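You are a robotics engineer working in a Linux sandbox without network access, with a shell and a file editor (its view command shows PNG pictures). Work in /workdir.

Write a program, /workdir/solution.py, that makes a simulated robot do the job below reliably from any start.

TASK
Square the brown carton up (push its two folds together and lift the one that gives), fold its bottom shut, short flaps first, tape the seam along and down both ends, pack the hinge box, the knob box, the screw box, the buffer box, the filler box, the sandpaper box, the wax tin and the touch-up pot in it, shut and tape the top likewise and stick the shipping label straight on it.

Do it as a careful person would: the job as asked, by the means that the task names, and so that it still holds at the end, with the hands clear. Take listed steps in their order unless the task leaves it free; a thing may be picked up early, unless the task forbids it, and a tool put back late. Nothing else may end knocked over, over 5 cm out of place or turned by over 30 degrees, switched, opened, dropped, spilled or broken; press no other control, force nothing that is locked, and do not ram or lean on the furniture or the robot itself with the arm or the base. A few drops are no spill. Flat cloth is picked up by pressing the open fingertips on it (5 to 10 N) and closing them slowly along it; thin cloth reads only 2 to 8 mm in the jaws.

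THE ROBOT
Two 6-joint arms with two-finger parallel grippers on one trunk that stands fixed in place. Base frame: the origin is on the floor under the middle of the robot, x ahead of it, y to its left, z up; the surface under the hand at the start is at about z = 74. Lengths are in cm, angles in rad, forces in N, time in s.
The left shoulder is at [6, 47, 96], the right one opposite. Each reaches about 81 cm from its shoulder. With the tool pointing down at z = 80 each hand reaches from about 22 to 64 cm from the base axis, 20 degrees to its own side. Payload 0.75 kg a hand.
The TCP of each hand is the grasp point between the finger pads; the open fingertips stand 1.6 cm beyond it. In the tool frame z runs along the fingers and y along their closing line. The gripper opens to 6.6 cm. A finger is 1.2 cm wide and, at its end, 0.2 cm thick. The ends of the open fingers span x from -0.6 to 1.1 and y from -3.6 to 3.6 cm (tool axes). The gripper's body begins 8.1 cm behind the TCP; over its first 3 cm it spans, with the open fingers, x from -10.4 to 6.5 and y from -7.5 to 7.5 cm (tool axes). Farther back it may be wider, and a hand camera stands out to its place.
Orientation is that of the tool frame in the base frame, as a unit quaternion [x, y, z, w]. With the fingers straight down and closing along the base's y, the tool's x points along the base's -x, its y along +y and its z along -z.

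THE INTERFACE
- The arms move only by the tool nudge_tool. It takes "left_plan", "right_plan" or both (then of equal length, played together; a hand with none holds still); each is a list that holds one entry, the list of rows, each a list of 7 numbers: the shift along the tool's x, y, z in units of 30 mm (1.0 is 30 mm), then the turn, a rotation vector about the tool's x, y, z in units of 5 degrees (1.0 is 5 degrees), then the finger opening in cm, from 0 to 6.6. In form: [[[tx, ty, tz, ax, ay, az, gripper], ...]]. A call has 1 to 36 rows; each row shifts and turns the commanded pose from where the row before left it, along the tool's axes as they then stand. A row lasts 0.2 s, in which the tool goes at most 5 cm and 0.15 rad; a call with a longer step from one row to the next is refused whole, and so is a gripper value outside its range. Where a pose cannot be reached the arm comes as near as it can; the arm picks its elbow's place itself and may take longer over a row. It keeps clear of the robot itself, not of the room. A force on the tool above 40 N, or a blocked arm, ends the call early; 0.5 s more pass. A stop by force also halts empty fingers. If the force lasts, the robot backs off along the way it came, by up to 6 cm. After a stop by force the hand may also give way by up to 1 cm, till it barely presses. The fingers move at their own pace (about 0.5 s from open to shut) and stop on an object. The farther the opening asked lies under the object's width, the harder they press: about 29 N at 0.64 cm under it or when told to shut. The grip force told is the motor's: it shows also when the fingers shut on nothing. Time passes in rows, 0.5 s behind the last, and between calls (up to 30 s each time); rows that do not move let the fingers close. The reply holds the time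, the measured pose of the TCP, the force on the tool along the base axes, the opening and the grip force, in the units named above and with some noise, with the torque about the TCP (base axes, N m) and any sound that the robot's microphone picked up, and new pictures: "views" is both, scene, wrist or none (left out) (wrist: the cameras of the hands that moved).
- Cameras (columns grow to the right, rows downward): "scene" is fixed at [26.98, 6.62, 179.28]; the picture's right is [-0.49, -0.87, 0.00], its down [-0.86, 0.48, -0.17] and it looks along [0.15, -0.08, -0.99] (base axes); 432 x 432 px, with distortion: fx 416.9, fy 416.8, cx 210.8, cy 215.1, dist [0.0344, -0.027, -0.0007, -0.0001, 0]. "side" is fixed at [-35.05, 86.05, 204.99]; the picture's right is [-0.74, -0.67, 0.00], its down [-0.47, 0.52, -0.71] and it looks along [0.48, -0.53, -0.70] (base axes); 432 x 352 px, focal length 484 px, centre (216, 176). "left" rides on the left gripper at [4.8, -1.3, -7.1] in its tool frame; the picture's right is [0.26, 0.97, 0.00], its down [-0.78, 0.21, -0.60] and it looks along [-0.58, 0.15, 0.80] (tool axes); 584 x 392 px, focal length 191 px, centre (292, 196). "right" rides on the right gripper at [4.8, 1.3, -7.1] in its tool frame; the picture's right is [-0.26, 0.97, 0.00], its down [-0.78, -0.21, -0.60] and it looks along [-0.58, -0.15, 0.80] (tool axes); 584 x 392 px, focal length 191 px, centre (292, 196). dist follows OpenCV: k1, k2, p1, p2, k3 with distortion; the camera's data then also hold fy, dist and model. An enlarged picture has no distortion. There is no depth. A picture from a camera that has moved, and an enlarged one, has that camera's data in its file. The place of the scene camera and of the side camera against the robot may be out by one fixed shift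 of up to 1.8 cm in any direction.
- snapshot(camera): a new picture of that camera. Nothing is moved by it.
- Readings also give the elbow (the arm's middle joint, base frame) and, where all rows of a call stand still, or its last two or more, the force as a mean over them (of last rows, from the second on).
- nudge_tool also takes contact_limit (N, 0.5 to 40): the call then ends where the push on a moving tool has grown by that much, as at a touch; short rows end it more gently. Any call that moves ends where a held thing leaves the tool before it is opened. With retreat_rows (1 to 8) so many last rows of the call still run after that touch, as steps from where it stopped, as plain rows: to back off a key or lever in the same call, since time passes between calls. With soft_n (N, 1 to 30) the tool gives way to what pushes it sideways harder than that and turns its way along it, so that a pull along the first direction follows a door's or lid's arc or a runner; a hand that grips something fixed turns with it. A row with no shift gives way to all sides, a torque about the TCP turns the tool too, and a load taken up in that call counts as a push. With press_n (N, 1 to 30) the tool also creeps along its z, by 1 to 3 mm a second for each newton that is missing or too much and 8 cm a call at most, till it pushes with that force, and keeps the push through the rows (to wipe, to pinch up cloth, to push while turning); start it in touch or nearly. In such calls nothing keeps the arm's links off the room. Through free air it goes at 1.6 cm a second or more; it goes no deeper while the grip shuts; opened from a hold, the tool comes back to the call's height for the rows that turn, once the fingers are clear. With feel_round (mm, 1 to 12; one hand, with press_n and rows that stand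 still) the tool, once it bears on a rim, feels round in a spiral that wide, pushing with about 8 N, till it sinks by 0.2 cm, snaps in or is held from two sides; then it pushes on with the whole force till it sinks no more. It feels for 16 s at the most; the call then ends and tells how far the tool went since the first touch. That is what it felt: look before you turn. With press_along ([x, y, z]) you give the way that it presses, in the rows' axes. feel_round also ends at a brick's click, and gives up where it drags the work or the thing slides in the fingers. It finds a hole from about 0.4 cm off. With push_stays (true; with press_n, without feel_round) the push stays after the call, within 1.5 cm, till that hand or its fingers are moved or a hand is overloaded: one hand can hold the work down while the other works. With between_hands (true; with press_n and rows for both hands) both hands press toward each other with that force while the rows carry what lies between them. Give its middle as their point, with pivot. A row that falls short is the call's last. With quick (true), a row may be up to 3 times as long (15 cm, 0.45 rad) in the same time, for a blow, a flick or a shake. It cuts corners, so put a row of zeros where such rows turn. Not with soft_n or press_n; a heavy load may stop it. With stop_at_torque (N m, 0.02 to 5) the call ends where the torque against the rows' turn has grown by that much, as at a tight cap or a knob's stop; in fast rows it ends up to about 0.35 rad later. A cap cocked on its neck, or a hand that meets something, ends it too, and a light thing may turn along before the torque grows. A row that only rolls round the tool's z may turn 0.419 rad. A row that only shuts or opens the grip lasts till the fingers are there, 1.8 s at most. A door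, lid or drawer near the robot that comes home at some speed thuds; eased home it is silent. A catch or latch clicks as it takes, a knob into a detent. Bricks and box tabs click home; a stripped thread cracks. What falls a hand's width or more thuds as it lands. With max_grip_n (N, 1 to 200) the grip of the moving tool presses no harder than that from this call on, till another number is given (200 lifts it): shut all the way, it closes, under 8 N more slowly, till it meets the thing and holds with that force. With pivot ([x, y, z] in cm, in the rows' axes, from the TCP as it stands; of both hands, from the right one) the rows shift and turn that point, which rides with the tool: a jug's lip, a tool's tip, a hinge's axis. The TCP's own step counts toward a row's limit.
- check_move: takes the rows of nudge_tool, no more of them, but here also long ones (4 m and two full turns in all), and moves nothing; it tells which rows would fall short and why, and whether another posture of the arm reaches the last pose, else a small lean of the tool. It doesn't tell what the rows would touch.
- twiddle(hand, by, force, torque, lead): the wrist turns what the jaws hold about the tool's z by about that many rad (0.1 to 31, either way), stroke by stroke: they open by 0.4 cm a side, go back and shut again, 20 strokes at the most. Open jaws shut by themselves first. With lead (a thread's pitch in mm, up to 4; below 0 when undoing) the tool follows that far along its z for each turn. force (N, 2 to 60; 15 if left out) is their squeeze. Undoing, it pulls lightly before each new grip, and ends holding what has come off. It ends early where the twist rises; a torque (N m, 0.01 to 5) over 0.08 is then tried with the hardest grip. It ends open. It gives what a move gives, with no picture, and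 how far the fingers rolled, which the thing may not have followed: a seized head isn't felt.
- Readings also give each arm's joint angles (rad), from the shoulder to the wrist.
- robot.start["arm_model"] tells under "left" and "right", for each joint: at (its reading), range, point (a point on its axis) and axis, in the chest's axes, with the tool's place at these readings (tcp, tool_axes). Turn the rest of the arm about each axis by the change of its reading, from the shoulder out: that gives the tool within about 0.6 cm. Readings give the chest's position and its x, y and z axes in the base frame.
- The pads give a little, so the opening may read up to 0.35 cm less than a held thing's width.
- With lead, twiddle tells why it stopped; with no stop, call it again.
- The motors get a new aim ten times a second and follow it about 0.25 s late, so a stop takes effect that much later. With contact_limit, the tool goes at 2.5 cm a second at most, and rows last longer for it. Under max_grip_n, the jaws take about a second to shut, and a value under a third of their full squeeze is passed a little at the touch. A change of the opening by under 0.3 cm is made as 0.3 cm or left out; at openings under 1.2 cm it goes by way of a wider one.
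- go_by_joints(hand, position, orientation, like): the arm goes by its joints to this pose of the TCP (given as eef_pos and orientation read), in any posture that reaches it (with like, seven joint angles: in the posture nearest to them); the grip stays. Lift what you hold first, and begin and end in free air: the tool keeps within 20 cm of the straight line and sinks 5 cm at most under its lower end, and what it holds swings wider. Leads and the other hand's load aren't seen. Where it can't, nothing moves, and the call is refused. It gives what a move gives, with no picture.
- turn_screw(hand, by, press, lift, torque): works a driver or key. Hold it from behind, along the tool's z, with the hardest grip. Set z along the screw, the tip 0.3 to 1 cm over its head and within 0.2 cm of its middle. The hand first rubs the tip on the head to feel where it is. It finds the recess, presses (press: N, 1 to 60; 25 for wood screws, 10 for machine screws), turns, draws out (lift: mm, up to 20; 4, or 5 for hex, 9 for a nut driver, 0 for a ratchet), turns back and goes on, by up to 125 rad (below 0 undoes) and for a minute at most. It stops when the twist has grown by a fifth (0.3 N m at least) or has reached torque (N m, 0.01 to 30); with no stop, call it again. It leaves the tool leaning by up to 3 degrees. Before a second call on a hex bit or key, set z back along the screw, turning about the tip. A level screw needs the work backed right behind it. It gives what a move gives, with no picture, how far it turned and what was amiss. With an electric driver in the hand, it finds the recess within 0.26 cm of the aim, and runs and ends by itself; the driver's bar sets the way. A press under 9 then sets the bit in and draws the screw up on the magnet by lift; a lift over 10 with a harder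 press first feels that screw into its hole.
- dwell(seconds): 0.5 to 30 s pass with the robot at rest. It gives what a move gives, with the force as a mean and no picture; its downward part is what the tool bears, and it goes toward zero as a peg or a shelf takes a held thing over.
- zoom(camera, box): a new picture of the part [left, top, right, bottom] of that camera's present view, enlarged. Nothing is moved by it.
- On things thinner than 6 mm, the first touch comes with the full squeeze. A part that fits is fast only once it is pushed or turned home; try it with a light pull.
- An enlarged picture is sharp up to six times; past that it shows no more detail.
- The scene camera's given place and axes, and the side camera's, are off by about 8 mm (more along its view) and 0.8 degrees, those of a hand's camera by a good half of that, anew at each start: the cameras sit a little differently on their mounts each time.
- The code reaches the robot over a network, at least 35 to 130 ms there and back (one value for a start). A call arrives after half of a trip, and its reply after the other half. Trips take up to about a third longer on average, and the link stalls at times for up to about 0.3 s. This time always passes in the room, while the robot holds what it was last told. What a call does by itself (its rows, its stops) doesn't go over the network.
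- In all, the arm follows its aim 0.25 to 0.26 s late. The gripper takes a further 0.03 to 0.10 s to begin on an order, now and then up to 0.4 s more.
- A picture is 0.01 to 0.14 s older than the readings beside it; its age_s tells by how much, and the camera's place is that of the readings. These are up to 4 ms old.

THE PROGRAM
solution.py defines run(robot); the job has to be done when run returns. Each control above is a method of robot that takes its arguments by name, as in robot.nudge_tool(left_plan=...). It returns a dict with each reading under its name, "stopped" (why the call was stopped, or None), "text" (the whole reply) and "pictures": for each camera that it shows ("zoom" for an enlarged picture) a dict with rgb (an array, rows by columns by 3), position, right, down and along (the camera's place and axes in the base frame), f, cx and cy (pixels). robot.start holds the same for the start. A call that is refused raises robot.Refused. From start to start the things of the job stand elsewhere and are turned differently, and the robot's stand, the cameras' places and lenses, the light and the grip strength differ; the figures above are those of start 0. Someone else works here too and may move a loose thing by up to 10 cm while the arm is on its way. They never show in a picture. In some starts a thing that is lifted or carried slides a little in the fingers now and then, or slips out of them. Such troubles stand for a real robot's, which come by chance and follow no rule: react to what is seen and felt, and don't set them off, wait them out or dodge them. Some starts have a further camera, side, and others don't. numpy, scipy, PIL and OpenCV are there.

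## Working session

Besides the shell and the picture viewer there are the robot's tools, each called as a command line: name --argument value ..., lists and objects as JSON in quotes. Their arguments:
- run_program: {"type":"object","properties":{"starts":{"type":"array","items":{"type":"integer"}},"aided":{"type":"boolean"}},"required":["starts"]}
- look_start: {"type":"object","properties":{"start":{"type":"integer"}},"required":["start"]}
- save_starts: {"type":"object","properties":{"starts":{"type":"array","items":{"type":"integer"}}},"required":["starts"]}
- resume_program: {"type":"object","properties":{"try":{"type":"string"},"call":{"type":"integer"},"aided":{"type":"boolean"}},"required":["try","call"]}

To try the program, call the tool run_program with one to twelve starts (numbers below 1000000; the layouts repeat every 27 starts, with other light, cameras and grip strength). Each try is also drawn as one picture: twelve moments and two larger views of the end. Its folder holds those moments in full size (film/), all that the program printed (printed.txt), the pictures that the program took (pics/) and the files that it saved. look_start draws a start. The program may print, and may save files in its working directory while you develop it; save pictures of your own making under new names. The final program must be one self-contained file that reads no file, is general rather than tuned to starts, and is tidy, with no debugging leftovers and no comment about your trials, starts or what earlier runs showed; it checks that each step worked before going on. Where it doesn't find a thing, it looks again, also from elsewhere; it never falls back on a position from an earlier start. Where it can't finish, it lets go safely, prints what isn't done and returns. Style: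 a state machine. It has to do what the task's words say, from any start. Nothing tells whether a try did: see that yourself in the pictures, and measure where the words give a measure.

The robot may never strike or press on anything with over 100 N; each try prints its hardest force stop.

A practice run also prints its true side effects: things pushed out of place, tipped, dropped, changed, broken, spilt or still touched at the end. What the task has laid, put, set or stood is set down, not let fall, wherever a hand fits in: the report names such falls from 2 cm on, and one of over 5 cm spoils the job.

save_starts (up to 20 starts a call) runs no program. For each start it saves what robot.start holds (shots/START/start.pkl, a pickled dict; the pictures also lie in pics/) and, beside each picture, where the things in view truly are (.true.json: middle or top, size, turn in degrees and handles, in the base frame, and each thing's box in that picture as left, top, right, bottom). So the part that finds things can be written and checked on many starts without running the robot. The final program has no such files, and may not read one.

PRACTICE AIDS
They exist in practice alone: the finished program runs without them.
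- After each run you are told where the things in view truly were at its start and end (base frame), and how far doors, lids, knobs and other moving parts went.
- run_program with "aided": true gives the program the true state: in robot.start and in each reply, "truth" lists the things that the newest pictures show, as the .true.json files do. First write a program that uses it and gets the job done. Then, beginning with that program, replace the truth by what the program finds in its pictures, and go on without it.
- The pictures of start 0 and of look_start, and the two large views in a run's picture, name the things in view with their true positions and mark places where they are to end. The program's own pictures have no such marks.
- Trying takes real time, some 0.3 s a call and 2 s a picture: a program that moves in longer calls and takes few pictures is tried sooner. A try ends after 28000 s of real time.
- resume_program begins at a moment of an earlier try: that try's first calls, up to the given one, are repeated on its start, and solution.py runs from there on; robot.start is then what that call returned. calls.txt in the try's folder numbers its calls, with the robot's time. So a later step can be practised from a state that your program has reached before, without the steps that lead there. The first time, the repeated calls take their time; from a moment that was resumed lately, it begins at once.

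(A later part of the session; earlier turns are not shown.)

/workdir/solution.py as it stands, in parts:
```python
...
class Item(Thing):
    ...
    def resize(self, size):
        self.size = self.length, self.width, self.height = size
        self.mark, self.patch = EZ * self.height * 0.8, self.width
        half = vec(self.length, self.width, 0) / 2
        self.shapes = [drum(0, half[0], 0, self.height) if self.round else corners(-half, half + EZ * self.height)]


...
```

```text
start 3003: the program ran to its end; ended at 995 s after 509 calls; force stops 12, the hardest at 60 N; side effects: none; picture: runs/103_start3003/film.png
truly, at the start (base frame, cm): brown carton middle [46.0, 1.5, 74.2], turned -90.0 degrees; hinge box middle [34.3, 21.9, 75.8], turned -177.0 degrees; brown carton inside top [41.5, 1.5, 82.8], turned -90.0 degrees; knob box middle [33.3, 35.2, 76.0], turned 141.0 degrees; screw box middle [52.7, 19.1, 75.4], turned -60.0 degrees; buffer box middle [43.7, 30.4, 75.1], turned 155.0 degrees; filler box middle [63.8, 11.6, 75.1], turned -111.0 degrees; sandpaper box middle [53.5, 37.5, 75.2], turned 166.0 degrees; wax tin middle [42.2, 18.2, 75.3], turned 173.0 degrees; touch-up pot middle [68.2, 30.5, 76.0], turned 52.0 degrees; shipping label middle [70.5, -23.0, 81.5], turned -90.0 degrees; end rail middle [44.0, 47.5, 84.3], turned -90.0 degrees; middle rail middle [50.5, 47.5, 84.3], turned -90.0 degrees; pin hinge middle [35.5, 44.7, 76.0], turned -90.0 degrees; brown carton front bottom flap middle [36.6, 1.5, 74.2], turned to 0.0 degrees (shut 90.0, open 0.0); brown carton left bottom flap middle [37.0, 5.0, 74.9], turned to 0.0 degrees (shut 90.0, open 0.0)
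truly, at the end (base frame, cm): brown carton middle [39.3, -11.6, 87.6], turned -37.0 degrees; hinge box middle [36.3, 26.7, 75.8], turned 180.0 degrees; brown carton inside top [44.5, -4.7, 92.1], turned -37.0 degrees; knob box middle [33.3, 35.2, 76.0], turned 141.0 degrees; screw box middle [52.7, 19.1, 75.4], turned -60.0 degrees; buffer box middle [43.7, 30.4, 75.1], turned 155.0 degrees; filler box middle [63.8, 11.6, 75.1], turned -111.0 degrees; sandpaper box middle [53.5, 37.5, 75.2], turned 166.0 degrees; wax tin middle [58.7, 27.9, 75.3], turned 109.0 degrees; touch-up pot middle [68.2, 30.5, 76.0], turned 52.0 degrees; shipping label middle [70.6, -23.0, 81.5], turned -90.0 degrees; end rail middle [44.0, 47.5, 84.3], turned -90.0 degrees; brown carton front bottom flap middle [41.9, -8.2, 92.6], turned to 91.1 degrees (shut 90.0, open 0.0); pin hinge middle [35.5, 44.7, 76.0], turned -90.0 degrees; middle rail middle [50.5, 47.5, 84.3], turned -90.0 degrees; brown carton right bottom flap middle [50.9, -9.6, 91.2], turned to 105.3 degrees (shut 90.0, open 0.0)
truly, parts that move: brown carton front bottom flap turns from 90 (shut) to 0 (open) degrees: 0 at the start, -1.4 to 91.2 on the way, 91.1 at the end; brown carton left bottom flap turns from 90 (shut) to 0 (open) degrees: 0 at the start, 0 to 172 on the way, 105.1 at the end; brown carton back bottom flap turns from 90 (shut) to 0 (open) degrees: 0 at the start, -2.5 to 92.5 on the way, 90.9 at the end; brown carton right bottom flap turns from 90 (shut) to 0 (open) degrees: -0 at the start, -0 to 172 on the way, 105.3 at the end; brown carton back wall turns from 90 (shut) to 0 (open) degrees: 178 at the start, 45 to 178 on the way, 89.9 at the end; brown carton right wall turns from 90 (shut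) to 0 (open) degrees: 2 at the start, 2 to 135 on the way, 90.1 at the end; brown carton right top flap turns from 90 (shut) to 0 (open) degrees: -0 at the start, -0 to -0 on the way, 0 at the end; brown carton back top flap turns from 90 (shut) to 0 (open) degrees: 0 at the start, 0 to 5.1 on the way, 4.9 at the end
0 s: survey
20 s: clear
66 s: clear
66 s: open_up
118 s: assess
128 s: stand
168 s: fold_short
213 s: fold_long
245 s: fetch_gun
267 s: tape
tape: stopped in row 3 (right hand): the held thing left the tool; the commanded pose is now the measured one
314 s: recover
330 s: assess
341 s: fetch_gun
fetch_gun: the tape gun is nowhere to be seen
407 s: recover
409 s: assess
420 s: fetch_gun
436 s: fetch_gun
fetch_gun: the tape gun is nowhere to be seen
498 s: recover
500 s: assess
510 s: fetch_gun
fetch_gun: the tape gun is nowhere to be seen
575 s: recover
578 s: assess
588 s: fetch_gun
598 s: fetch_gun
fetch_gun: the tape gun is nowhere to be seen
671 s: recover
674 s: assess
684 s: fetch_gun
fetch_gun: stopped in row 26 (right hand): the force on the tool passed its limit at 43 N (the readings are from after the stop); the commanded pose is now the measured one
692 s: recover
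702 s: assess
712 s: fetch_gun
fetch_gun: stopped in row 26 (right hand): the force on the tool passed its limit at 48 N (the readings are from after the stop); the commanded pose is now the measured one
720 s: recover
731 s: assess
741 s: fetch_gun
fetch_gun: stopped in row 26 (right hand): the force on the tool passed its limit at 48 N (the readings are from after the stop); the commanded pose is now the measured one
749 s: recover
760 s: assess
771 s: fetch_gun
fetch_gun: stopped in row 28 (right hand): the force on the tool passed its limit at 45 N (the readings are from after the stop); the commanded pose is now the measured one
780 s: recover
790 s: assess
802 s: fetch_gun
fetch_gun: stopped in row 17 (right hand): the force on the tool passed its limit at 42 N (the readings are from after the stop); the commanded pose is now the measured one
808 s: recover
819 s: assess
830 s: fetch_gun
fetch_gun: the tape gun is nowhere to be seen
896 s: recover
899 s: assess
911 s: fetch_gun
fetch_gun: the tape gun is nowhere to be seen
972 s: recover
976 s: assess
987 s: give_up
Not done: taping the bottom, turning the carton over, packing, shutting the top, taping the top, labelling

start 3009: the program ran to its end; ended at 1243 s after 717 calls; force stops 0; side effects: none; picture: runs/103_start3009/film.png
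truly, at the start (base frame, cm): brown carton middle [33.9, -6.2, 74.2], turned -82.0 degrees; hinge box middle [31.7, 16.4, 75.8], turned -75.0 degrees; brown carton inside top [29.5, -6.8, 82.8], turned -82.0 degrees; knob box middle [31.9, 25.6, 76.0], turned -84.0 degrees; screw box middle [41.5, 20.3, 75.4], turned 63.0 degrees; buffer box middle [40.6, 29.5, 75.1], turned 153.0 degrees; filler box middle [41.5, 10.9, 75.1], turned -157.0 degrees; sandpaper box middle [57.2, 29.8, 75.2], turned 65.0 degrees; wax tin middle [55.4, 16.6, 75.3], turned 117.0 degrees; touch-up pot middle [61.4, -3.3, 76.0], turned 166.0 degrees; shipping label middle [68.3, -25.2, 81.5], turned -109.0 degrees; end rail middle [39.0, 42.5, 84.3], turned -90.0 degrees; middle rail middle [45.5, 42.5, 84.3], turned -90.0 degrees; brown carton left wall middle [33.5, -2.7, 74.9], turned to 2.0 degrees (shut 90.0, open 0.0); pin hinge middle [30.5, 39.7, 76.0], turned -90.0 degrees; end rail middle [52.0, 42.5, 84.3], turned -90.0 degrees
truly, at the end (base frame, cm): brown carton middle [41.5, -1.9, 79.2], turned -35.0 degrees; hinge box middle [39.0, -6.2, 76.3], turned 146.0 degrees; brown carton inside top [36.5, -9.0, 74.8], turned -35.0 degrees; knob box middle [34.5, -12.1, 76.3], turned 57.0 degrees; screw box middle [35.0, -11.4, 79.7], turned -35.0 degrees; buffer box middle [31.7, -1.4, 75.8], turned 148.0 degrees; filler box middle [28.2, -7.7, 75.8], turned 141.0 degrees; sandpaper box middle [45.6, -10.1, 76.0], turned -37.0 degrees; wax tin middle [41.7, -16.4, 76.0], turned 141.0 degrees; touch-up pot middle [38.9, -5.6, 80.1], turned 85.0 degrees; shipping label middle [38.7, -6.1, 84.5], turned -124.0 degrees; end rail middle [39.0, 42.5, 84.3], turned -90.0 degrees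; middle rail middle [45.5, 42.5, 84.3], turned -90.0 degrees; brown carton back top flap middle [34.0, -12.6, 84.3], turned to 89.8 degrees (shut 90.0, open 0.0); pin hinge middle [30.5, 39.7, 76.0], turned -90.0 degrees; brown carton back wall middle [31.5, -16.1, 79.2], turned to 90.5 degrees (shut 90.0, open 0.0)
truly, parts that move: brown carton left wall turns from 90 (shut) to 0 (open) degrees: 2 at the start, 2 to 90.6 on the way, 89.5 at the end; brown carton back wall turns from 90 (shut) to 0 (open) degrees: 178 at the start, 45 to 178 on the way, 90.5 at the end; brown carton back bottom flap turns from 90 (shut) to 0 (open) degrees: 0 at the start, -2.6 to 90.7 on the way, 90 at the end; brown carton front bottom flap turns from 90 (shut) to 0 (open) degrees: 0 at the start, -1.4 to 90.5 on the way, 90 at the end; brown carton left bottom flap turns from 90 (shut) to 0 (open) degrees: 0 at the start, 0 to 172 on the way, 89.7 at the end; brown carton right top flap turns from 90 (shut) to 0 (open) degrees: -0 at the start, -0 to 139.5 on the way, 90 at the end; brown carton back top flap turns from 90 (shut) to 0 (open) degrees: 0 at the start, 0 to 90.3 on the way, 89.8 at the end; brown carton front top flap turns from 90 (shut) to 0 (open) degrees: 0 at the start, 0 to 90.3 on the way, 90.3 at the end
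0 s: survey
20 s: clear
106 s: clear
106 s: open_up
154 s: assess
163 s: stand
193 s: fold_short
232 s: fold_long
266 s: fetch_gun
287 s: tape
398 s: return_gun
419 s: check_seam
433 s: turn_over
489 s: pack
519 s: pack
552 s: pack
580 s: pack
609 s: pack
640 s: pack
675 s: pack
711 s: pack
741 s: pack
752 s: fold_short
807 s: fold_long
842 s: fetch_gun
863 s: tape
977 s: return_gun
998 s: check_seam
1012 s: fetch_gun
1029 s: tape
1131 s: return_gun
1152 s: check_seam
1166 s: take_label
1185 s: lay_label
1208 s: press_label
1236 s: finish
The carton is packed, sealed and labelled.

start 3010: the program ran to its end; ended at 1125 s after 616 calls; force stops 0; side effects: none; picture: runs/103_start3010/film.png
truly, at the start (base frame, cm): brown carton middle [41.0, -13.5, 74.2], turned -90.0 degrees; hinge box middle [31.5, 6.5, 75.8], turned -87.0 degrees; brown carton inside top [36.5, -13.5, 82.8], turned -90.0 degrees; knob box middle [45.9, 24.0, 76.0], turned -177.0 degrees; screw box middle [40.0, 6.5, 75.4], turned -92.0 degrees; buffer box middle [40.4, 14.0, 75.1], turned 61.0 degrees; filler box middle [64.7, 18.9, 75.1], turned -102.0 degrees; sandpaper box middle [56.9, 17.6, 75.2], turned 156.0 degrees; wax tin middle [57.8, -1.7, 75.3], turned -89.0 degrees; touch-up pot middle [57.1, 8.9, 76.0], turned -59.0 degrees; shipping label middle [65.5, -38.0, 81.5], turned -90.0 degrees; drilled stile middle [38.0, 62.5, 76.0], turned -90.0 degrees; brown carton left bottom flap middle [32.0, -10.0, 74.9], turned to 0.0 degrees (shut 90.0, open 0.0); plain stile middle [31.5, 62.5, 76.0], turned -90.0 degrees; brown carton front bottom flap middle [31.6, -13.5, 74.2], turned to 0.0 degrees (shut 90.0, open 0.0); brown carton left wall middle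 [41.0, -10.0, 74.9], turned to 2.0 degrees (shut 90.0, open 0.0)
truly, at the end (base frame, cm): brown carton middle [40.9, -1.1, 79.2], turned -36.0 degrees; hinge box middle [37.9, -5.5, 76.1], turned 145.0 degrees; brown carton inside top [35.8, -8.1, 74.8], turned -36.0 degrees; knob box middle [33.6, -11.8, 76.3], turned 56.0 degrees; screw box middle [31.8, -1.2, 76.1], turned -42.0 degrees; buffer box middle [44.7, -10.2, 75.8], turned 143.0 degrees; filler box middle [39.5, -16.0, 75.8], turned -44.0 degrees; sandpaper box middle [28.3, -8.0, 76.0], turned -43.0 degrees; wax tin middle [33.3, -11.0, 79.6], turned -4.0 degrees; touch-up pot middle [37.7, -5.3, 79.9], turned -99.0 degrees; shipping label middle [38.6, -5.0, 84.6], turned -124.0 degrees; end rail middle [39.0, 32.5, 84.3], turned -90.0 degrees; middle rail middle [45.5, 32.5, 84.3], turned -90.0 degrees; brown carton back top flap middle [33.4, -11.8, 84.3], turned to 89.6 degrees (shut 90.0, open 0.0); pin hinge middle [30.5, 29.7, 76.0], turned -90.0 degrees; end rail middle [52.0, 32.5, 84.3], turned -90.0 degrees
truly, parts that move: brown carton left bottom flap turns from 90 (shut) to 0 (open) degrees: 0 at the start, 0 to 172 on the way, 89.7 at the end; brown carton front bottom flap turns from 90 (shut) to 0 (open) degrees: 0 at the start, -0.6 to 90.6 on the way, 90 at the end; brown carton left wall turns from 90 (shut) to 0 (open) degrees: 2 at the start, 2 to 92.7 on the way, 89.3 at the end; brown carton right bottom flap turns from 90 (shut) to 0 (open) degrees: -0 at the start, -0 to 172 on the way, 89.7 at the end; brown carton right wall turns from 90 (shut) to 0 (open) degrees: 2 at the start, 2 to 135 on the way, 89.3 at the end; brown carton back top flap turns from 90 (shut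) to 0 (open) degrees: 0 at the start, 0 to 90.3 on the way, 89.6 at the end; brown carton right top flap turns from 90 (shut) to 0 (open) degrees: -0 at the start, -0 to 143.9 on the way, 90 at the end; brown carton left top flap turns from 90 (shut) to 0 (open) degrees: 0 at the start, 0 to 137.5 on the way, 90 at the end
0 s: survey
23 s: clear
100 s: clear
100 s: open_up
150 s: assess
160 s: stand
191 s: fold_short
234 s: fold_long
268 s: fetch_gun
295 s: tape
393 s: return_gun
416 s: check_seam
430 s: turn_over
485 s: pack
526 s: pack
558 s: pack
595 s: pack
625 s: pack
663 s: pack
pack: the fingers missed the filler box
681 s: recover
688 s: assess
697 s: pack
705 s: pack
729 s: pack
757 s: pack
787 s: pack
796 s: fold_short
846 s: fold_long
881 s: fetch_gun
906 s: tape
1008 s: return_gun
1030 s: check_seam
1043 s: take_label
1064 s: lay_label
1088 s: press_label
1118 s: finish
The carton is packed, sealed and labelled.

start 3011: the program ran to its end; ended at 1092 s after 586 calls; force stops 0; side effects: none; picture: runs/103_start3011/film.png
truly, at the start (base frame, cm): brown carton middle [41.0, -13.5, 74.2], turned -90.0 degrees; hinge box middle [31.5, 6.5, 75.8], turned -87.0 degrees; brown carton inside top [36.5, -13.5, 82.8], turned -90.0 degrees; knob box middle [39.8, 7.9, 76.0], turned 156.0 degrees; screw box middle [58.5, -0.8, 75.4], turned 75.0 degrees; buffer box middle [40.1, 22.2, 75.1], turned 123.0 degrees; filler box middle [63.8, -12.4, 75.1], turned -19.0 degrees; sandpaper box middle [49.2, 22.1, 75.2], turned -77.0 degrees; wax tin middle [52.4, 7.7, 75.3], turned 145.0 degrees; touch-up pot middle [60.7, 23.5, 76.0], turned -142.0 degrees; shipping label middle [65.5, -38.0, 81.5], turned -90.0 degrees; end rail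 middle [39.0, 32.5, 84.3], turned -90.0 degrees; middle rail middle [45.5, 32.5, 84.3], turned -90.0 degrees; brown carton left wall middle [41.0, -10.0, 74.9], turned to 2.0 degrees (shut 90.0, open 0.0); brown carton front bottom flap middle [31.6, -13.5, 74.2], turned to 0.0 degrees (shut 90.0, open 0.0); brown carton left bottom flap middle [32.0, -10.0, 74.9], turned to 0.0 degrees (shut 90.0, open 0.0)
truly, at the end (base frame, cm): brown carton middle [42.1, -1.8, 79.2], turned -36.0 degrees; hinge box middle [39.2, -6.0, 76.3], turned 144.0 degrees; brown carton inside top [37.0, -8.8, 74.8], turned -36.0 degrees; knob box middle [34.7, -12.4, 76.3], turned 144.0 degrees; screw box middle [34.1, -12.0, 79.7], turned 154.0 degrees; buffer box middle [31.9, -1.1, 75.8], turned 143.0 degrees; filler box middle [28.1, -7.0, 75.8], turned 140.0 degrees; sandpaper box middle [45.8, -10.9, 76.0], turned 142.0 degrees; wax tin middle [42.5, -17.6, 76.0], turned 171.0 degrees; touch-up pot middle [38.8, -5.8, 80.1], turned -176.0 degrees; shipping label middle [39.4, -5.4, 84.6], turned -123.0 degrees; end rail middle [39.0, 32.5, 84.3], turned -90.0 degrees; middle rail middle [45.5, 32.5, 84.3], turned -90.0 degrees; brown carton back top flap middle [34.6, -12.5, 84.3], turned to 89.7 degrees (shut 90.0, open 0.0); pin hinge middle [30.5, 29.7, 76.0], turned -90.0 degrees; pin hinge middle [30.5, 37.3, 76.0], turned -90.0 degrees
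truly, parts that move: brown carton left wall turns from 90 (shut) to 0 (open) degrees: 2 at the start, 2 to 94.6 on the way, 89.2 at the end; brown carton front bottom flap turns from 90 (shut) to 0 (open) degrees: 0 at the start, -1.3 to 90.4 on the way, 90 at the end; brown carton left bottom flap turns from 90 (shut) to 0 (open) degrees: 0 at the start, 0 to 172 on the way, 89.7 at the end; brown carton right bottom flap turns from 90 (shut) to 0 (open) degrees: -0 at the start, -0 to 172 on the way, 89.8 at the end; brown carton right wall turns from 90 (shut) to 0 (open) degrees: 2 at the start, 2 to 135 on the way, 89.2 at the end; brown carton back top flap turns from 90 (shut) to 0 (open) degrees: 0 at the start, 0 to 90.3 on the way, 89.7 at the end; brown carton right top flap turns from 90 (shut) to 0 (open) degrees: -0 at the start, -0 to 140.9 on the way, 90.1 at the end; brown carton left top flap turns from 90 (shut) to 0 (open) degrees: 0 at the start, 0 to 143.8 on the way, 90.1 at the end
0 s: survey
20 s: clear
86 s: clear
86 s: open_up
140 s: assess
150 s: stand
180 s: fold_short
222 s: fold_long
257 s: fetch_gun
280 s: tape
382 s: return_gun
405 s: check_seam
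419 s: turn_over
478 s: pack
529 s: pack
565 s: pack
597 s: pack
628 s: pack
656 s: pack
684 s: pack
712 s: pack
742 s: pack
762 s: fold_short
816 s: fold_long
851 s: fetch_gun
876 s: tape
974 s: return_gun
996 s: check_seam
1011 s: take_label
1033 s: lay_label
1056 s: press_label
1084 s: finish
The carton is packed, sealed and labelled.

start 3012: the program ran to its end; ended at 1080 s after 580 calls; force stops 0; side effects: none; picture: runs/103_start3012/film.png
truly, at the start (base frame, cm): brown carton middle [46.0, 1.5, 74.2], turned -90.0 degrees; hinge box middle [32.9, 19.0, 75.8], turned 73.0 degrees; brown carton inside top [41.5, 1.5, 82.8], turned -90.0 degrees; knob box middle [32.4, 32.3, 76.0], turned 118.0 degrees; screw box middle [66.3, 12.0, 75.4], turned 46.0 degrees; buffer box middle [46.3, 35.9, 75.1], turned 18.0 degrees; filler box middle [53.5, 21.5, 75.1], turned -87.0 degrees; sandpaper box middle [54.4, 37.0, 75.2], turned 88.0 degrees; wax tin middle [44.5, 26.7, 75.3], turned -158.0 degrees; touch-up pot middle [65.8, 36.7, 76.0], turned 157.0 degrees; shipping label middle [70.5, -23.0, 81.5], turned -90.0 degrees; end rail middle [44.0, 47.5, 84.3], turned -90.0 degrees; middle rail middle [50.5, 47.5, 84.3], turned -90.0 degrees; end rail middle [57.0, 47.5, 84.3], turned -90.0 degrees; brown carton front bottom flap middle [36.6, 1.5, 74.2], turned to 0.0 degrees (shut 90.0, open 0.0); brown carton left bottom flap middle [37.0, 5.0, 74.9], turned to 0.0 degrees (shut 90.0, open 0.0)
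truly, at the end (base frame, cm): brown carton middle [44.0, -1.2, 79.2], turned -36.0 degrees; hinge box middle [41.3, -5.3, 76.3], turned -37.0 degrees; brown carton inside top [39.0, -8.2, 74.8], turned -36.0 degrees; knob box middle [36.3, -11.4, 76.3], turned 53.0 degrees; screw box middle [36.3, -11.1, 79.7], turned -35.0 degrees; buffer box middle [33.7, -0.4, 75.8], turned 144.0 degrees; filler box middle [30.1, -6.7, 75.8], turned 141.0 degrees; sandpaper box middle [47.8, -9.6, 76.0], turned -37.0 degrees; wax tin middle [43.7, -16.0, 76.0], turned -62.0 degrees; shipping label middle [40.8, -5.8, 84.5], turned -124.0 degrees; end rail middle [44.0, 47.5, 84.3], turned -90.0 degrees; brown carton back top flap middle [36.6, -11.9, 84.3], turned to 90.0 degrees (shut 90.0, open 0.0); brown carton back wall middle [34.0, -15.4, 79.2], turned to 90.7 degrees (shut 90.0, open 0.0); pin hinge middle [35.5, 44.7, 76.0], turned -90.0 degrees; brown carton right top flap middle [45.4, -12.9, 83.9], turned to 90.0 degrees (shut 90.0, open 0.0); middle rail middle [50.5, 47.5, 84.3], turned -90.0 degrees
truly, parts that move: brown carton front bottom flap turns from 90 (shut) to 0 (open) degrees: 0 at the start, 0 to 90.6 on the way, 90 at the end; brown carton left bottom flap turns from 90 (shut) to 0 (open) degrees: 0 at the start, 0 to 172 on the way, 89.7 at the end; brown carton back bottom flap turns from 90 (shut) to 0 (open) degrees: 0 at the start, -2.5 to 90.7 on the way, 90.2 at the end; brown carton right bottom flap turns from 90 (shut) to 0 (open) degrees: -0 at the start, -0 to 172 on the way, 89.8 at the end; brown carton back wall turns from 90 (shut) to 0 (open) degrees: 178 at the start, 45 to 178 on the way, 90.7 at the end; brown carton right wall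 turns from 90 (shut) to 0 (open) degrees: 2 at the start, 2 to 135 on the way, 89.3 at the end; brown carton right top flap turns from 90 (shut) to 0 (open) degrees: -0 at the start, -0 to 139.7 on the way, 90 at the end; brown carton back top flap turns from 90 (shut) to 0 (open) degrees: 0 at the start, -0.5 to 90.3 on the way, 90 at the end
0 s: survey
21 s: clear
67 s: clear
67 s: open_up
119 s: assess
129 s: stand
168 s: fold_short
208 s: fold_long
241 s: fetch_gun
265 s: tape
377 s: return_gun
400 s: check_seam
414 s: turn_over
473 s: pack
510 s: pack
543 s: pack
577 s: pack
608 s: pack
636 s: pack
666 s: pack
693 s: pack
707 s: pack
737 s: pack
746 s: fold_short
800 s: fold_long
835 s: fetch_gun
858 s: tape
962 s: return_gun
984 s: check_seam
997 s: take_label
1019 s: lay_label
1042 s: press_label
1073 s: finish
The carton is packed, sealed and labelled.

start 3015: the program ran to its end; ended at 1097 s after 605 calls; force stops 0; side effects: none; picture: runs/103_start3015/film.png
truly, at the start (base frame, cm): brown carton middle [42.7, -16.7, 74.2], turned -81.0 degrees; hinge box middle [28.8, 6.7, 75.8], turned 73.0 degrees; brown carton inside top [38.3, -17.4, 82.8], turned -81.0 degrees; knob box middle [36.9, 11.1, 76.0], turned -87.0 degrees; screw box middle [43.3, 1.2, 75.4], turned 5.0 degrees; buffer box middle [55.8, 23.5, 75.1], turned 148.0 degrees; filler box middle [29.6, 20.0, 75.1], turned 147.0 degrees; sandpaper box middle [52.2, 15.0, 75.2], turned -159.0 degrees; wax tin middle [60.3, -16.9, 75.3], turned -32.0 degrees; touch-up pot middle [61.1, 4.0, 76.0], turned 55.0 degrees; shipping label middle [62.7, -37.4, 81.5], turned -79.0 degrees; brown carton front bottom flap middle [33.4, -18.1, 74.2], turned to 0.0 degrees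 (shut 90.0, open 0.0); brown carton left bottom flap middle [33.3, -14.6, 74.9], turned to 0.0 degrees (shut 90.0, open 0.0); brown carton back bottom flap middle [36.1, -34.9, 75.2], turned to 0.0 degrees (shut 90.0, open 0.0); brown carton left wall middle [42.2, -13.2, 74.9], turned to 2.0 degrees (shut 90.0, open 0.0); end rail middle [39.0, 32.5, 84.3], turned -90.0 degrees
truly, at the end (base frame, cm): brown carton middle [41.8, -1.7, 79.2], turned -36.0 degrees; hinge box middle [39.1, -5.9, 76.3], turned -34.0 degrees; brown carton inside top [36.8, -8.7, 74.8], turned -36.0 degrees; knob box middle [34.7, -11.6, 76.3], turned 54.0 degrees; screw box middle [34.9, -11.6, 79.7], turned -35.0 degrees; filler box middle [28.9, -7.4, 75.8], turned -40.0 degrees; sandpaper box middle [45.5, -10.1, 76.0], turned -39.0 degrees; wax tin middle [41.4, -16.5, 76.0], turned -80.0 degrees; touch-up pot middle [38.9, -5.9, 80.1], turned 59.0 degrees; shipping label middle [39.0, -5.5, 84.6], turned -124.0 degrees; end rail middle [39.0, 32.5, 84.3], turned -90.0 degrees; middle rail middle [45.5, 32.5, 84.3], turned -90.0 degrees; pin hinge middle [30.5, 29.7, 76.0], turned -90.0 degrees; brown carton back top flap middle [34.4, -12.4, 84.3], turned to 90.0 degrees (shut 90.0, open 0.0); pin hinge middle [30.5, 37.3, 76.0], turned -90.0 degrees; end rail middle [52.0, 32.5, 84.3], turned -90.0 degrees
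truly, parts that move: brown carton front bottom flap turns from 90 (shut) to 0 (open) degrees: 0 at the start, 0 to 90.6 on the way, 90 at the end; brown carton left bottom flap turns from 90 (shut) to 0 (open) degrees: 0 at the start, 0 to 172 on the way, 89.7 at the end; brown carton back bottom flap turns from 90 (shut) to 0 (open) degrees: 0 at the start, -2.5 to 90.6 on the way, 90.2 at the end; brown carton left wall turns from 90 (shut) to 0 (open) degrees: 2 at the start, 2 to 91.2 on the way, 89.3 at the end; brown carton right bottom flap turns from 90 (shut) to 0 (open) degrees: -0 at the start, -0 to 172 on the way, 89.8 at the end; brown carton back wall turns from 90 (shut) to 0 (open) degrees: 178 at the start, 45 to 178 on the way, 90.7 at the end; brown carton back top flap turns from 90 (shut) to 0 (open) degrees: 0 at the start, 0 to 90.3 on the way, 90 at the end; brown carton right top flap turns from 90 (shut) to 0 (open) degrees: -0 at the start, -0 to 139.6 on the way, 90 at the end
0 s: survey
20 s: clear
115 s: clear
125 s: clear
125 s: open_up
174 s: assess
183 s: stand
214 s: fold_short
251 s: fold_long
286 s: fetch_gun
310 s: tape
404 s: return_gun
425 s: check_seam
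440 s: turn_over
497 s: pack
539 s: pack
570 s: pack
600 s: pack
655 s: pack
691 s: pack
716 s: pack
742 s: pack
767 s: pack
776 s: fold_short
826 s: fold_long
862 s: fetch_gun
887 s: tape
983 s: return_gun
1003 s: check_seam
1016 s: take_label
1038 s: lay_label
1061 s: press_label
1090 s: finish
The carton is packed, sealed and labelled.

start 3017: the program ran to its end; ended at 1075 s after 591 calls; force stops 1, the hardest at 40 N; side effects: none; picture: runs/103_start3017/film.png
truly, at the start (base frame, cm): brown carton middle [50.9, -4.2, 74.2], turned -92.0 degrees; hinge box middle [36.2, 17.1, 75.8], turned -97.0 degrees; brown carton inside top [46.4, -4.0, 82.8], turned -92.0 degrees; knob box middle [29.5, 28.4, 76.0], turned 119.0 degrees; screw box middle [45.9, 24.8, 75.4], turned -104.0 degrees; buffer box middle [29.4, 2.6, 75.1], turned -45.0 degrees; filler box middle [45.3, 12.4, 75.1], turned 8.0 degrees; sandpaper box middle [53.2, 28.4, 75.2], turned -94.0 degrees; wax tin middle [63.0, 23.6, 75.3], turned -58.0 degrees; touch-up pot middle [55.3, 17.7, 76.0], turned 18.0 degrees; shipping label middle [72.2, -26.4, 81.5], turned -120.0 degrees; brown carton front bottom flap middle [41.5, -3.9, 74.2], turned to 0.0 degrees (shut 90.0, open 0.0); brown carton left bottom flap middle [42.0, -0.4, 74.9], turned to 0.0 degrees (shut 90.0, open 0.0); end rail middle [39.0, 42.5, 84.3], turned -90.0 degrees; brown carton back bottom flap middle [40.9, -20.8, 75.2], turned to 0.0 degrees (shut 90.0, open 0.0); middle rail middle [45.5, 42.5, 84.3], turned -90.0 degrees
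truly, at the end (base frame, cm): brown carton middle [41.3, -1.9, 79.2], turned -36.0 degrees; hinge box middle [38.7, -5.7, 76.1], turned 145.0 degrees; brown carton inside top [36.3, -8.9, 74.8], turned -36.0 degrees; knob box middle [34.1, -11.3, 76.3], turned 54.0 degrees; screw box middle [34.2, -11.1, 79.7], turned 144.0 degrees; buffer box middle [31.5, -1.0, 75.8], turned 148.0 degrees; filler box middle [28.7, -7.3, 75.8], turned -36.0 degrees; sandpaper box middle [45.3, -9.6, 76.0], turned -30.0 degrees; wax tin middle [41.2, -16.3, 76.0], turned -50.0 degrees; touch-up pot middle [38.4, -5.7, 79.9], turned -15.0 degrees; shipping label middle [38.7, -5.4, 84.6], turned -124.0 degrees; end rail middle [39.0, 42.5, 84.3], turned -90.0 degrees; middle rail middle [45.5, 42.5, 84.3], turned -90.0 degrees; brown carton back top flap middle [33.9, -12.6, 84.3], turned to 90.0 degrees (shut 90.0, open 0.0); pin hinge middle [30.5, 39.7, 76.0], turned -90.0 degrees; brown carton back wall middle [31.3, -16.1, 79.2], turned to 90.7 degrees (shut 90.0, open 0.0)
truly, parts that move: brown carton front bottom flap turns from 90 (shut) to 0 (open) degrees: 0 at the start, -1.3 to 90.6 on the way, 90 at the end; brown carton left bottom flap turns from 90 (shut) to 0 (open) degrees: 0 at the start, 0 to 172 on the way, 89.7 at the end; brown carton back bottom flap turns from 90 (shut) to 0 (open) degrees: 0 at the start, -2.5 to 90.6 on the way, 90 at the end; brown carton back wall turns from 90 (shut) to 0 (open) degrees: 178 at the start, 45 to 178 on the way, 90.7 at the end; brown carton right wall turns from 90 (shut) to 0 (open) degrees: 2 at the start, 2 to 135 on the way, 89.3 at the end; brown carton back top flap turns from 90 (shut) to 0 (open) degrees: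 0 at the start, 0 to 90.3 on the way, 90 at the end; brown carton right bottom flap turns from 90 (shut) to 0 (open) degrees: -0 at the start, -0 to 172 on the way, 89.7 at the end; brown carton left wall turns from 90 (shut) to 0 (open) degrees: 2 at the start, 2 to 92 on the way, 89.3 at the end
0 s: survey
20 s: clear
101 s: clear
101 s: open_up
155 s: assess
164 s: stand
200 s: fold_short
239 s: fold_long
273 s: fetch_gun
292 s: tape
393 s: return_gun
411 s: check_seam
421 s: turn_over
476 s: pack
pack: the fingers missed the filler box
492 s: recover
498 s: assess
507 s: pack
514 s: pack
553 s: pack
585 s: pack
614 s: pack
646 s: pack
675 s: pack
705 s: pack
739 s: pack
765 s: pack
774 s: fold_short
827 s: fold_long
862 s: fetch_gun
878 s: tape
968 s: return_gun
985 s: check_seam
995 s: take_label
1019 s: lay_label
1039 s: press_label
1067 s: finish
The carton is packed, sealed and labelled.

start 3021: the program ran to its end; ended at 1035 s after 582 calls; force stops 0; side effects: none; picture: runs/103_start3021/film.png
truly, at the start (base frame, cm): brown carton middle [36.1, -1.8, 74.2], turned -88.0 degrees; hinge box middle [30.8, 29.6, 75.8], turned -81.0 degrees; brown carton inside top [31.7, -2.0, 82.8], turned -88.0 degrees; knob box middle [37.0, 19.9, 76.0], turned 69.0 degrees; screw box middle [52.2, 19.0, 75.4], turned 61.0 degrees; buffer box middle [61.3, 38.7, 75.1], turned -147.0 degrees; filler box middle [55.9, 27.8, 75.1], turned 38.0 degrees; sandpaper box middle [39.2, 37.5, 75.2], turned 168.0 degrees; wax tin middle [57.7, -7.6, 75.3], turned -118.0 degrees; touch-up pot middle [63.8, 10.8, 76.0], turned -64.0 degrees; shipping label middle [63.0, -21.1, 81.5], turned -108.0 degrees; brown carton left bottom flap middle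 [27.0, 1.3, 74.9], turned to 0.0 degrees (shut 90.0, open 0.0); brown carton front bottom flap middle [26.7, -2.2, 74.2], turned to 0.0 degrees (shut 90.0, open 0.0); brown carton left wall middle [36.0, 1.7, 74.9], turned to 2.0 degrees (shut 90.0, open 0.0); end rail middle [39.0, 47.5, 84.3], turned -90.0 degrees; middle rail middle [45.5, 47.5, 84.3], turned -90.0 degrees
truly, at the end (base frame, cm): brown carton middle [40.9, -1.0, 79.2], turned -36.0 degrees; hinge box middle [38.1, -4.9, 76.3], turned 147.0 degrees; brown carton inside top [35.8, -8.0, 74.8], turned -36.0 degrees; knob box middle [33.7, -11.0, 76.3], turned -127.0 degrees; screw box middle [33.8, -10.5, 79.7], turned -37.0 degrees; buffer box middle [31.3, -0.5, 75.8], turned -38.0 degrees; filler box middle [27.7, -7.2, 75.8], turned 142.0 degrees; sandpaper box middle [44.9, -9.0, 76.0], turned -37.0 degrees; wax tin middle [40.7, -15.4, 76.0], turned 175.0 degrees; touch-up pot middle [37.5, -4.0, 80.1], turned -66.0 degrees; shipping label middle [39.4, -2.1, 84.5], turned -123.0 degrees; end rail middle [39.0, 47.5, 84.3], turned -90.0 degrees; brown carton back top flap middle [33.3, -11.6, 84.3], turned to 90.1 degrees (shut 90.0, open 0.0); middle rail middle [45.5, 47.5, 84.3], turned -90.0 degrees; pin hinge middle [30.5, 44.7, 76.0], turned -90.0 degrees; brown carton back wall middle [30.8, -15.1, 79.2], turned to 90.7 degrees (shut 90.0, open 0.0)
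truly, parts that move: brown carton left bottom flap turns from 90 (shut) to 0 (open) degrees: 0 at the start, -1.5 to 172 on the way, 89.8 at the end; brown carton front bottom flap turns from 90 (shut) to 0 (open) degrees: 0 at the start, 0 to 90.2 on the way, 90 at the end; brown carton left wall turns from 90 (shut) to 0 (open) degrees: 2 at the start, 2 to 92 on the way, 89.3 at the end; brown carton back bottom flap turns from 90 (shut) to 0 (open) degrees: 0 at the start, -2.5 to 90.7 on the way, 90.3 at the end; brown carton back wall turns from 90 (shut) to 0 (open) degrees: 178 at the start, 45 to 178 on the way, 90.7 at the end; brown carton right bottom flap turns from 90 (shut) to 0 (open) degrees: -0 at the start, -0 to 172 on the way, 89.8 at the end; brown carton right wall turns from 90 (shut) to 0 (open) degrees: 2 at the start, 2 to 135 on the way, 89.3 at the end; brown carton right top flap turns from 90 (shut) to 0 (open) degrees: -0 at the start, -0 to 139.6 on the way, 90 at the end
0 s: survey
20 s: clear
50 s: open_up
96 s: assess
106 s: stand
143 s: fold_short
182 s: fold_long
217 s: fetch_gun
235 s: tape
327 s: return_gun
344 s: check_seam
355 s: turn_over
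411 s: pack
pack: the fingers missed the filler box
424 s: recover
431 s: assess
440 s: pack
481 s: pack
514 s: pack
545 s: pack
578 s: pack
614 s: pack
649 s: pack
684 s: pack
712 s: pack
721 s: fold_short
772 s: fold_long
807 s: fetch_gun
825 s: tape
921 s: return_gun
938 s: check_seam
948 s: take_label
972 s: lay_label
995 s: press_label
1028 s: finish
The carton is packed, sealed and labelled.

start 3023: the program ran to its end; ended at 1531 s after 830 calls; force stops 0; side effects: none; picture: runs/103_start3023/film.png
truly, at the start (base frame, cm): brown carton middle [41.0, 6.5, 74.2], turned -90.0 degrees; hinge box middle [31.1, 32.2, 75.8], turned 166.0 degrees; brown carton inside top [36.5, 6.5, 82.8], turned -90.0 degrees; knob box middle [32.8, 42.3, 76.0], turned -80.0 degrees; screw box middle [46.2, 28.0, 75.4], turned -4.0 degrees; buffer box middle [62.8, 19.3, 75.1], turned 115.0 degrees; filler box middle [64.3, 8.0, 75.1], turned 42.0 degrees; sandpaper box middle [48.6, 42.9, 75.2], turned 95.0 degrees; wax tin middle [55.0, 21.6, 75.3], turned 7.0 degrees; touch-up pot middle [60.3, 36.2, 76.0], turned -81.0 degrees; shipping label middle [65.5, -18.0, 81.5], turned -90.0 degrees; brown carton back bottom flap middle [31.6, -10.5, 75.2], turned to 0.0 degrees (shut 90.0, open 0.0); brown carton back wall middle [41.0, -10.5, 75.2], turned to 178.0 degrees (shut 90.0, open 0.0); brown carton front bottom flap middle [31.6, 6.5, 74.2], turned to 0.0 degrees (shut 90.0, open 0.0); brown carton right bottom flap middle [32.0, -14.0, 74.5], turned to -0.0 degrees (shut 90.0, open 0.0); brown carton left bottom flap middle [32.0, 10.0, 74.9], turned to 0.0 degrees (shut 90.0, open 0.0)
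truly, at the end (base frame, cm): brown carton middle [40.8, -1.4, 79.2], turned -36.0 degrees; hinge box middle [38.3, -5.1, 76.3], turned 152.0 degrees; brown carton inside top [35.7, -8.4, 74.8], turned -36.0 degrees; knob box middle [33.8, -12.1, 76.3], turned 144.0 degrees; screw box middle [34.0, -11.9, 79.7], turned -35.0 degrees; buffer box middle [44.2, -10.4, 75.8], turned 144.0 degrees; filler box middle [39.9, -16.3, 75.8], turned -32.0 degrees; sandpaper box middle [26.5, -7.7, 76.0], turned 140.0 degrees; wax tin middle [30.7, -1.0, 76.0], turned -91.0 degrees; touch-up pot middle [37.4, -5.7, 80.1], turned -119.0 degrees; shipping label middle [43.8, 4.7, 74.0], turned 74.0 degrees; brown carton back top flap middle [33.3, -12.1, 84.3], turned to 89.6 degrees (shut 90.0, open 0.0); end rail middle [39.0, 52.5, 84.3], turned -90.0 degrees; brown carton right top flap middle [42.1, -13.1, 83.9], turned to 90.0 degrees (shut 90.0, open 0.0); brown carton back wall middle [30.7, -15.5, 79.2], turned to 90.7 degrees (shut 90.0, open 0.0); middle rail middle [45.5, 52.5, 84.3], turned -90.0 degrees
truly, parts that move: brown carton back bottom flap turns from 90 (shut) to 0 (open) degrees: 0 at the start, -2.5 to 90.8 on the way, 90 at the end; brown carton back wall turns from 90 (shut) to 0 (open) degrees: 178 at the start, 45 to 178 on the way, 90.7 at the end; brown carton front bottom flap turns from 90 (shut) to 0 (open) degrees: 0 at the start, 0 to 90.3 on the way, 90 at the end; brown carton right bottom flap turns from 90 (shut) to 0 (open) degrees: -0 at the start, -0 to 172 on the way, 89.7 at the end; brown carton left bottom flap turns from 90 (shut) to 0 (open) degrees: 0 at the start, 0 to 172 on the way, 89.7 at the end; brown carton left wall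 turns from 90 (shut) to 0 (open) degrees: 2 at the start, 2 to 91.7 on the way, 89.3 at the end; brown carton left top flap turns from 90 (shut) to 0 (open) degrees: 0 at the start, 0 to 139.6 on the way, 90 at the end; brown carton front top flap turns from 90 (shut) to 0 (open) degrees: 0 at the start, 0 to 90.3 on the way, 90.3 at the end
0 s: survey
21 s: clear
39 s: clear
39 s: open_up
108 s: assess
117 s: stand
156 s: fold_short
198 s: fold_long
234 s: fetch_gun
252 s: tape
358 s: return_gun
376 s: check_seam
387 s: fetch_gun
405 s: tape
516 s: return_gun
533 s: check_seam
544 s: turn_over
603 s: pack
638 s: pack
674 s: pack
705 s: pack
734 s: pack
773 s: pack
792 s: pack
833 s: pack
862 s: pack
888 s: pack
898 s: fold_short
950 s: fold_long
987 s: fetch_gun
1004 s: tape
1118 s: return_gun
1135 s: check_seam
1146 s: take_label
1172 s: lay_label
1195 s: press_label
press_label: the label is not on the carton
1198 s: recover
1209 s: assess
1219 s: take_label
take_label: right hand out of reach, approached as far as the arm can: row 1 (row 1: the arm would meet the robot's body; short by 1.5 cm and 0.0 rad)
1290 s: recover
1299 s: assess
1310 s: take_label
take_label: right hand out of reach, approached as far as the arm can: row 1 (row 1: the arm would meet the robot's body; short by 2.0 cm and 0.0 rad)
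1324 s: recover
1335 s: assess
1346 s: take_label
take_label: right hand out of reach, approached as far as the arm can: row 1 (row 1: the arm would meet the robot's body; short by 0.9 cm and 0.0 rad)
1362 s: recover
1372 s: assess
1382 s: take_label
take_label: right hand out of reach, approached as far as the arm can: row 1 (row 1: the arm would meet the robot's body; short by 1.0 cm and 0.0 rad)
1397 s: recover
1407 s: assess
1417 s: take_label
take_label: right hand out of reach, approached as far as the arm can: row 1 (row 1: the arm would meet the robot's body; short by 1.0 cm and 0.0 rad)
1432 s: recover
1442 s: assess
1452 s: take_label
take_label: right hand out of reach, approached as far as the arm can: row 1 (row 1: the arm would meet the robot's body; short by 0.6 cm and 0.0 rad)
1467 s: recover
1477 s: assess
1487 s: take_label
take_label: right hand out of reach, approached as far as the arm can: row 1 (row 1: the arm would meet the robot's body; short by 1.2 cm and 0.0 rad)
1503 s: recover
1513 s: assess
1523 s: give_up
Not done: labelling
```

```bash
cd /workdir; nproc; ls -la --time-style=full-iso runs/103_start3021/ | head -12; ls -la --time-style=full-iso runs/103_start30*/printed.txt runs/103_start2997/printed.txt| awk '{print $7,$9}'
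```

```text
2
total 1308
drwxr-xr-x   4 agent agent    4096 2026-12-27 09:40:47.696308279 +0000 .
drwxr-xr-x 286 agent agent   12288 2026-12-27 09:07:39.788224432 +0000 ..
-rw-r--r--   1 agent agent   12928 1970-01-01 00:00:00.000000000 +0000 calls.txt
drwxr-xr-x   2 agent agent    4096 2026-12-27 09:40:47.468308269 +0000 film
-rw-r--r--   1 agent agent 1155824 1970-01-01 00:00:00.000000000 +0000 film.png
drwxr-xr-x   2 agent agent   12288 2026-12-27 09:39:39.183192753 +0000 pics
-rw-r--r--   1 agent agent     582 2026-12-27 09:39:47.499369511 +0000 printed.txt
-rw-r--r--   1 agent agent  125939 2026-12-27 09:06:46.569137511 +0000 solution.py
09:40:41.068765537 runs/103_start2997/printed.txt
09:34:13.196468989 runs/103_start3003/printed.txt
09:41:15.080309434 runs/103_start3004/printed.txt
09:49:04.072329215 runs/103_start3009/printed.txt
09:42:10.399058591 runs/103_start3010/printed.txt
09:41:23.446290178 runs/103_start3011/printed.txt
09:41:52.484311012 runs/103_start3012/printed.txt
09:40:00.407481094 runs/103_start3013/printed.txt
09:40:56.197547988 runs/103_start3015/printed.txt
09:41:19.789897693 runs/103_start3017/printed.txt
09:39:47.499369511 runs/103_start3021/printed.txt
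09:55:25.926814326 runs/103_start3023/printed.txt
```

View /workdir/runs/103_start3023/film.png

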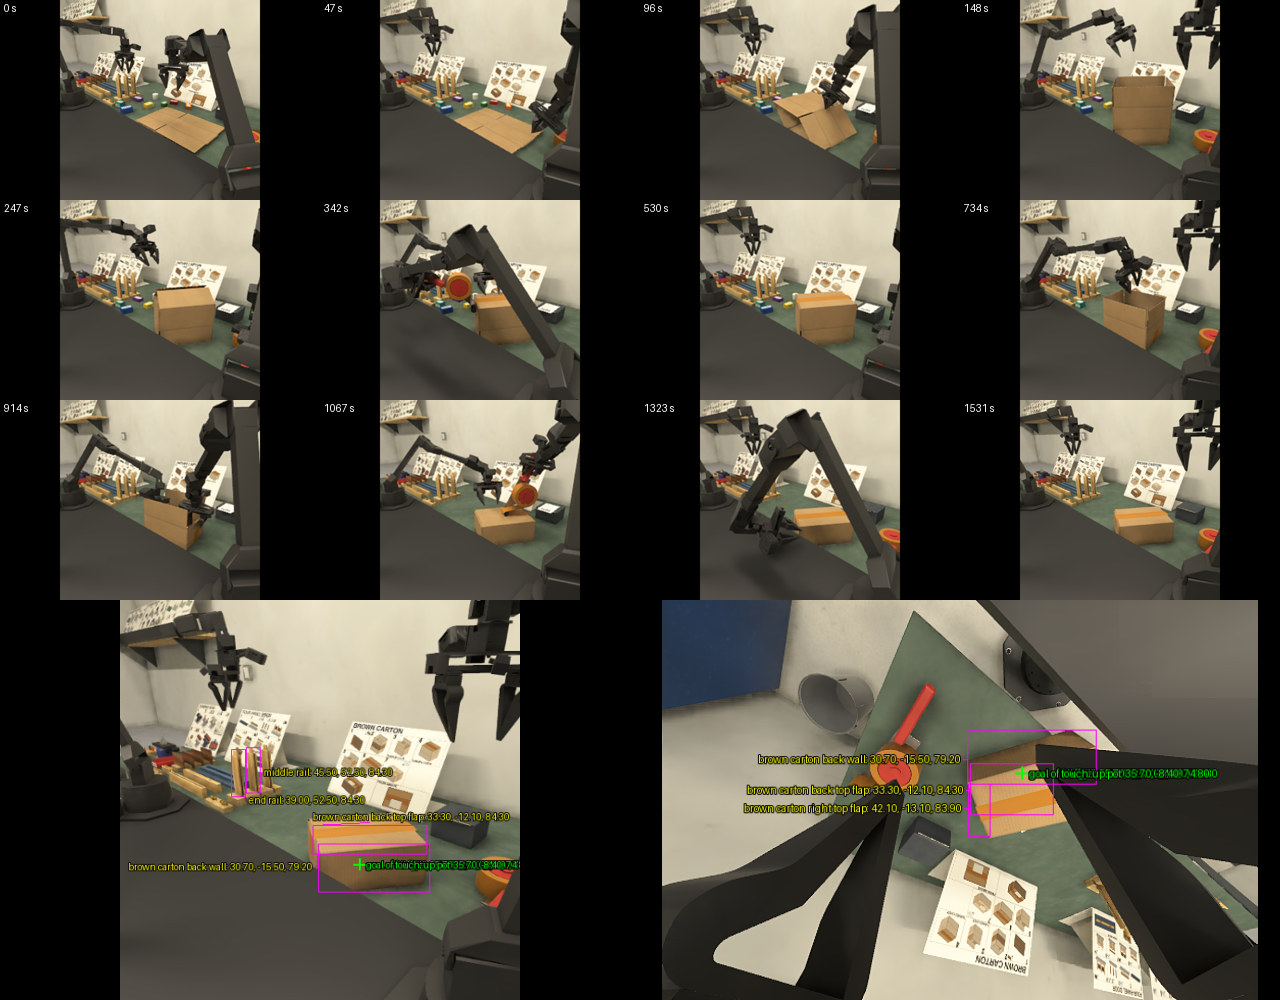

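View /workdir/runs/103_start3003/film.png

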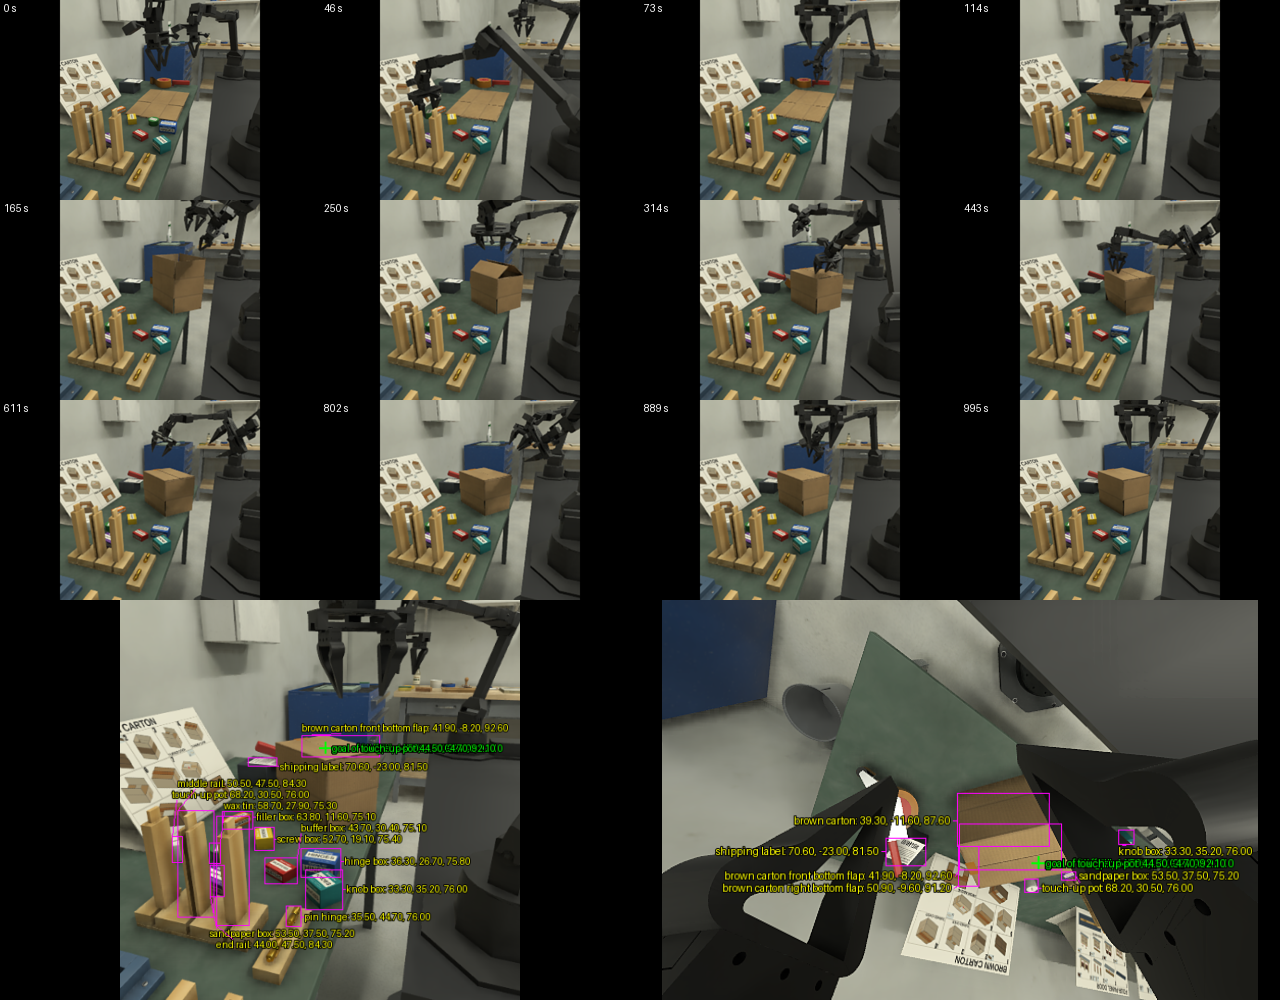

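```bash
cd /workdir; cmp solution.py runs/103_start3021/solution.py && echo same; python - <<'E'
import cv2, numpy as np
S=[3004,3013,2997,3009,3010,3011,3012,3015,3017,3021]
T=[]
for s in S:
    im=cv2.imread(f'runs/103_start{s}/film.png')[600:]
    im=cv2.resize(im,(896,280),interpolation=cv2.INTER_AREA)
    cv2.putText(im,str(s),(2,20),0,0.7,(255,255,255),2)
    T.append(im)
cv2.imwrite('ends103.png',np.vstack([np.hstack(T[i:i+2]) for i in range(0,10,2)]))
E
ls runs/103_start3021/film | tail -5; ls runs/103_start3021/pics | tail -8; grep -n -i "force\|stop" runs/103_start3017/calls.txt | head -5
```

```text
same
07_440s.png
08_614s.png
09_757s.png
10_887s.png
11_1035s.png
598_right.json
598_right.png
610_right.json
610_right.png
621_left.json
621_left.png
635_left.json
635_left.png
```

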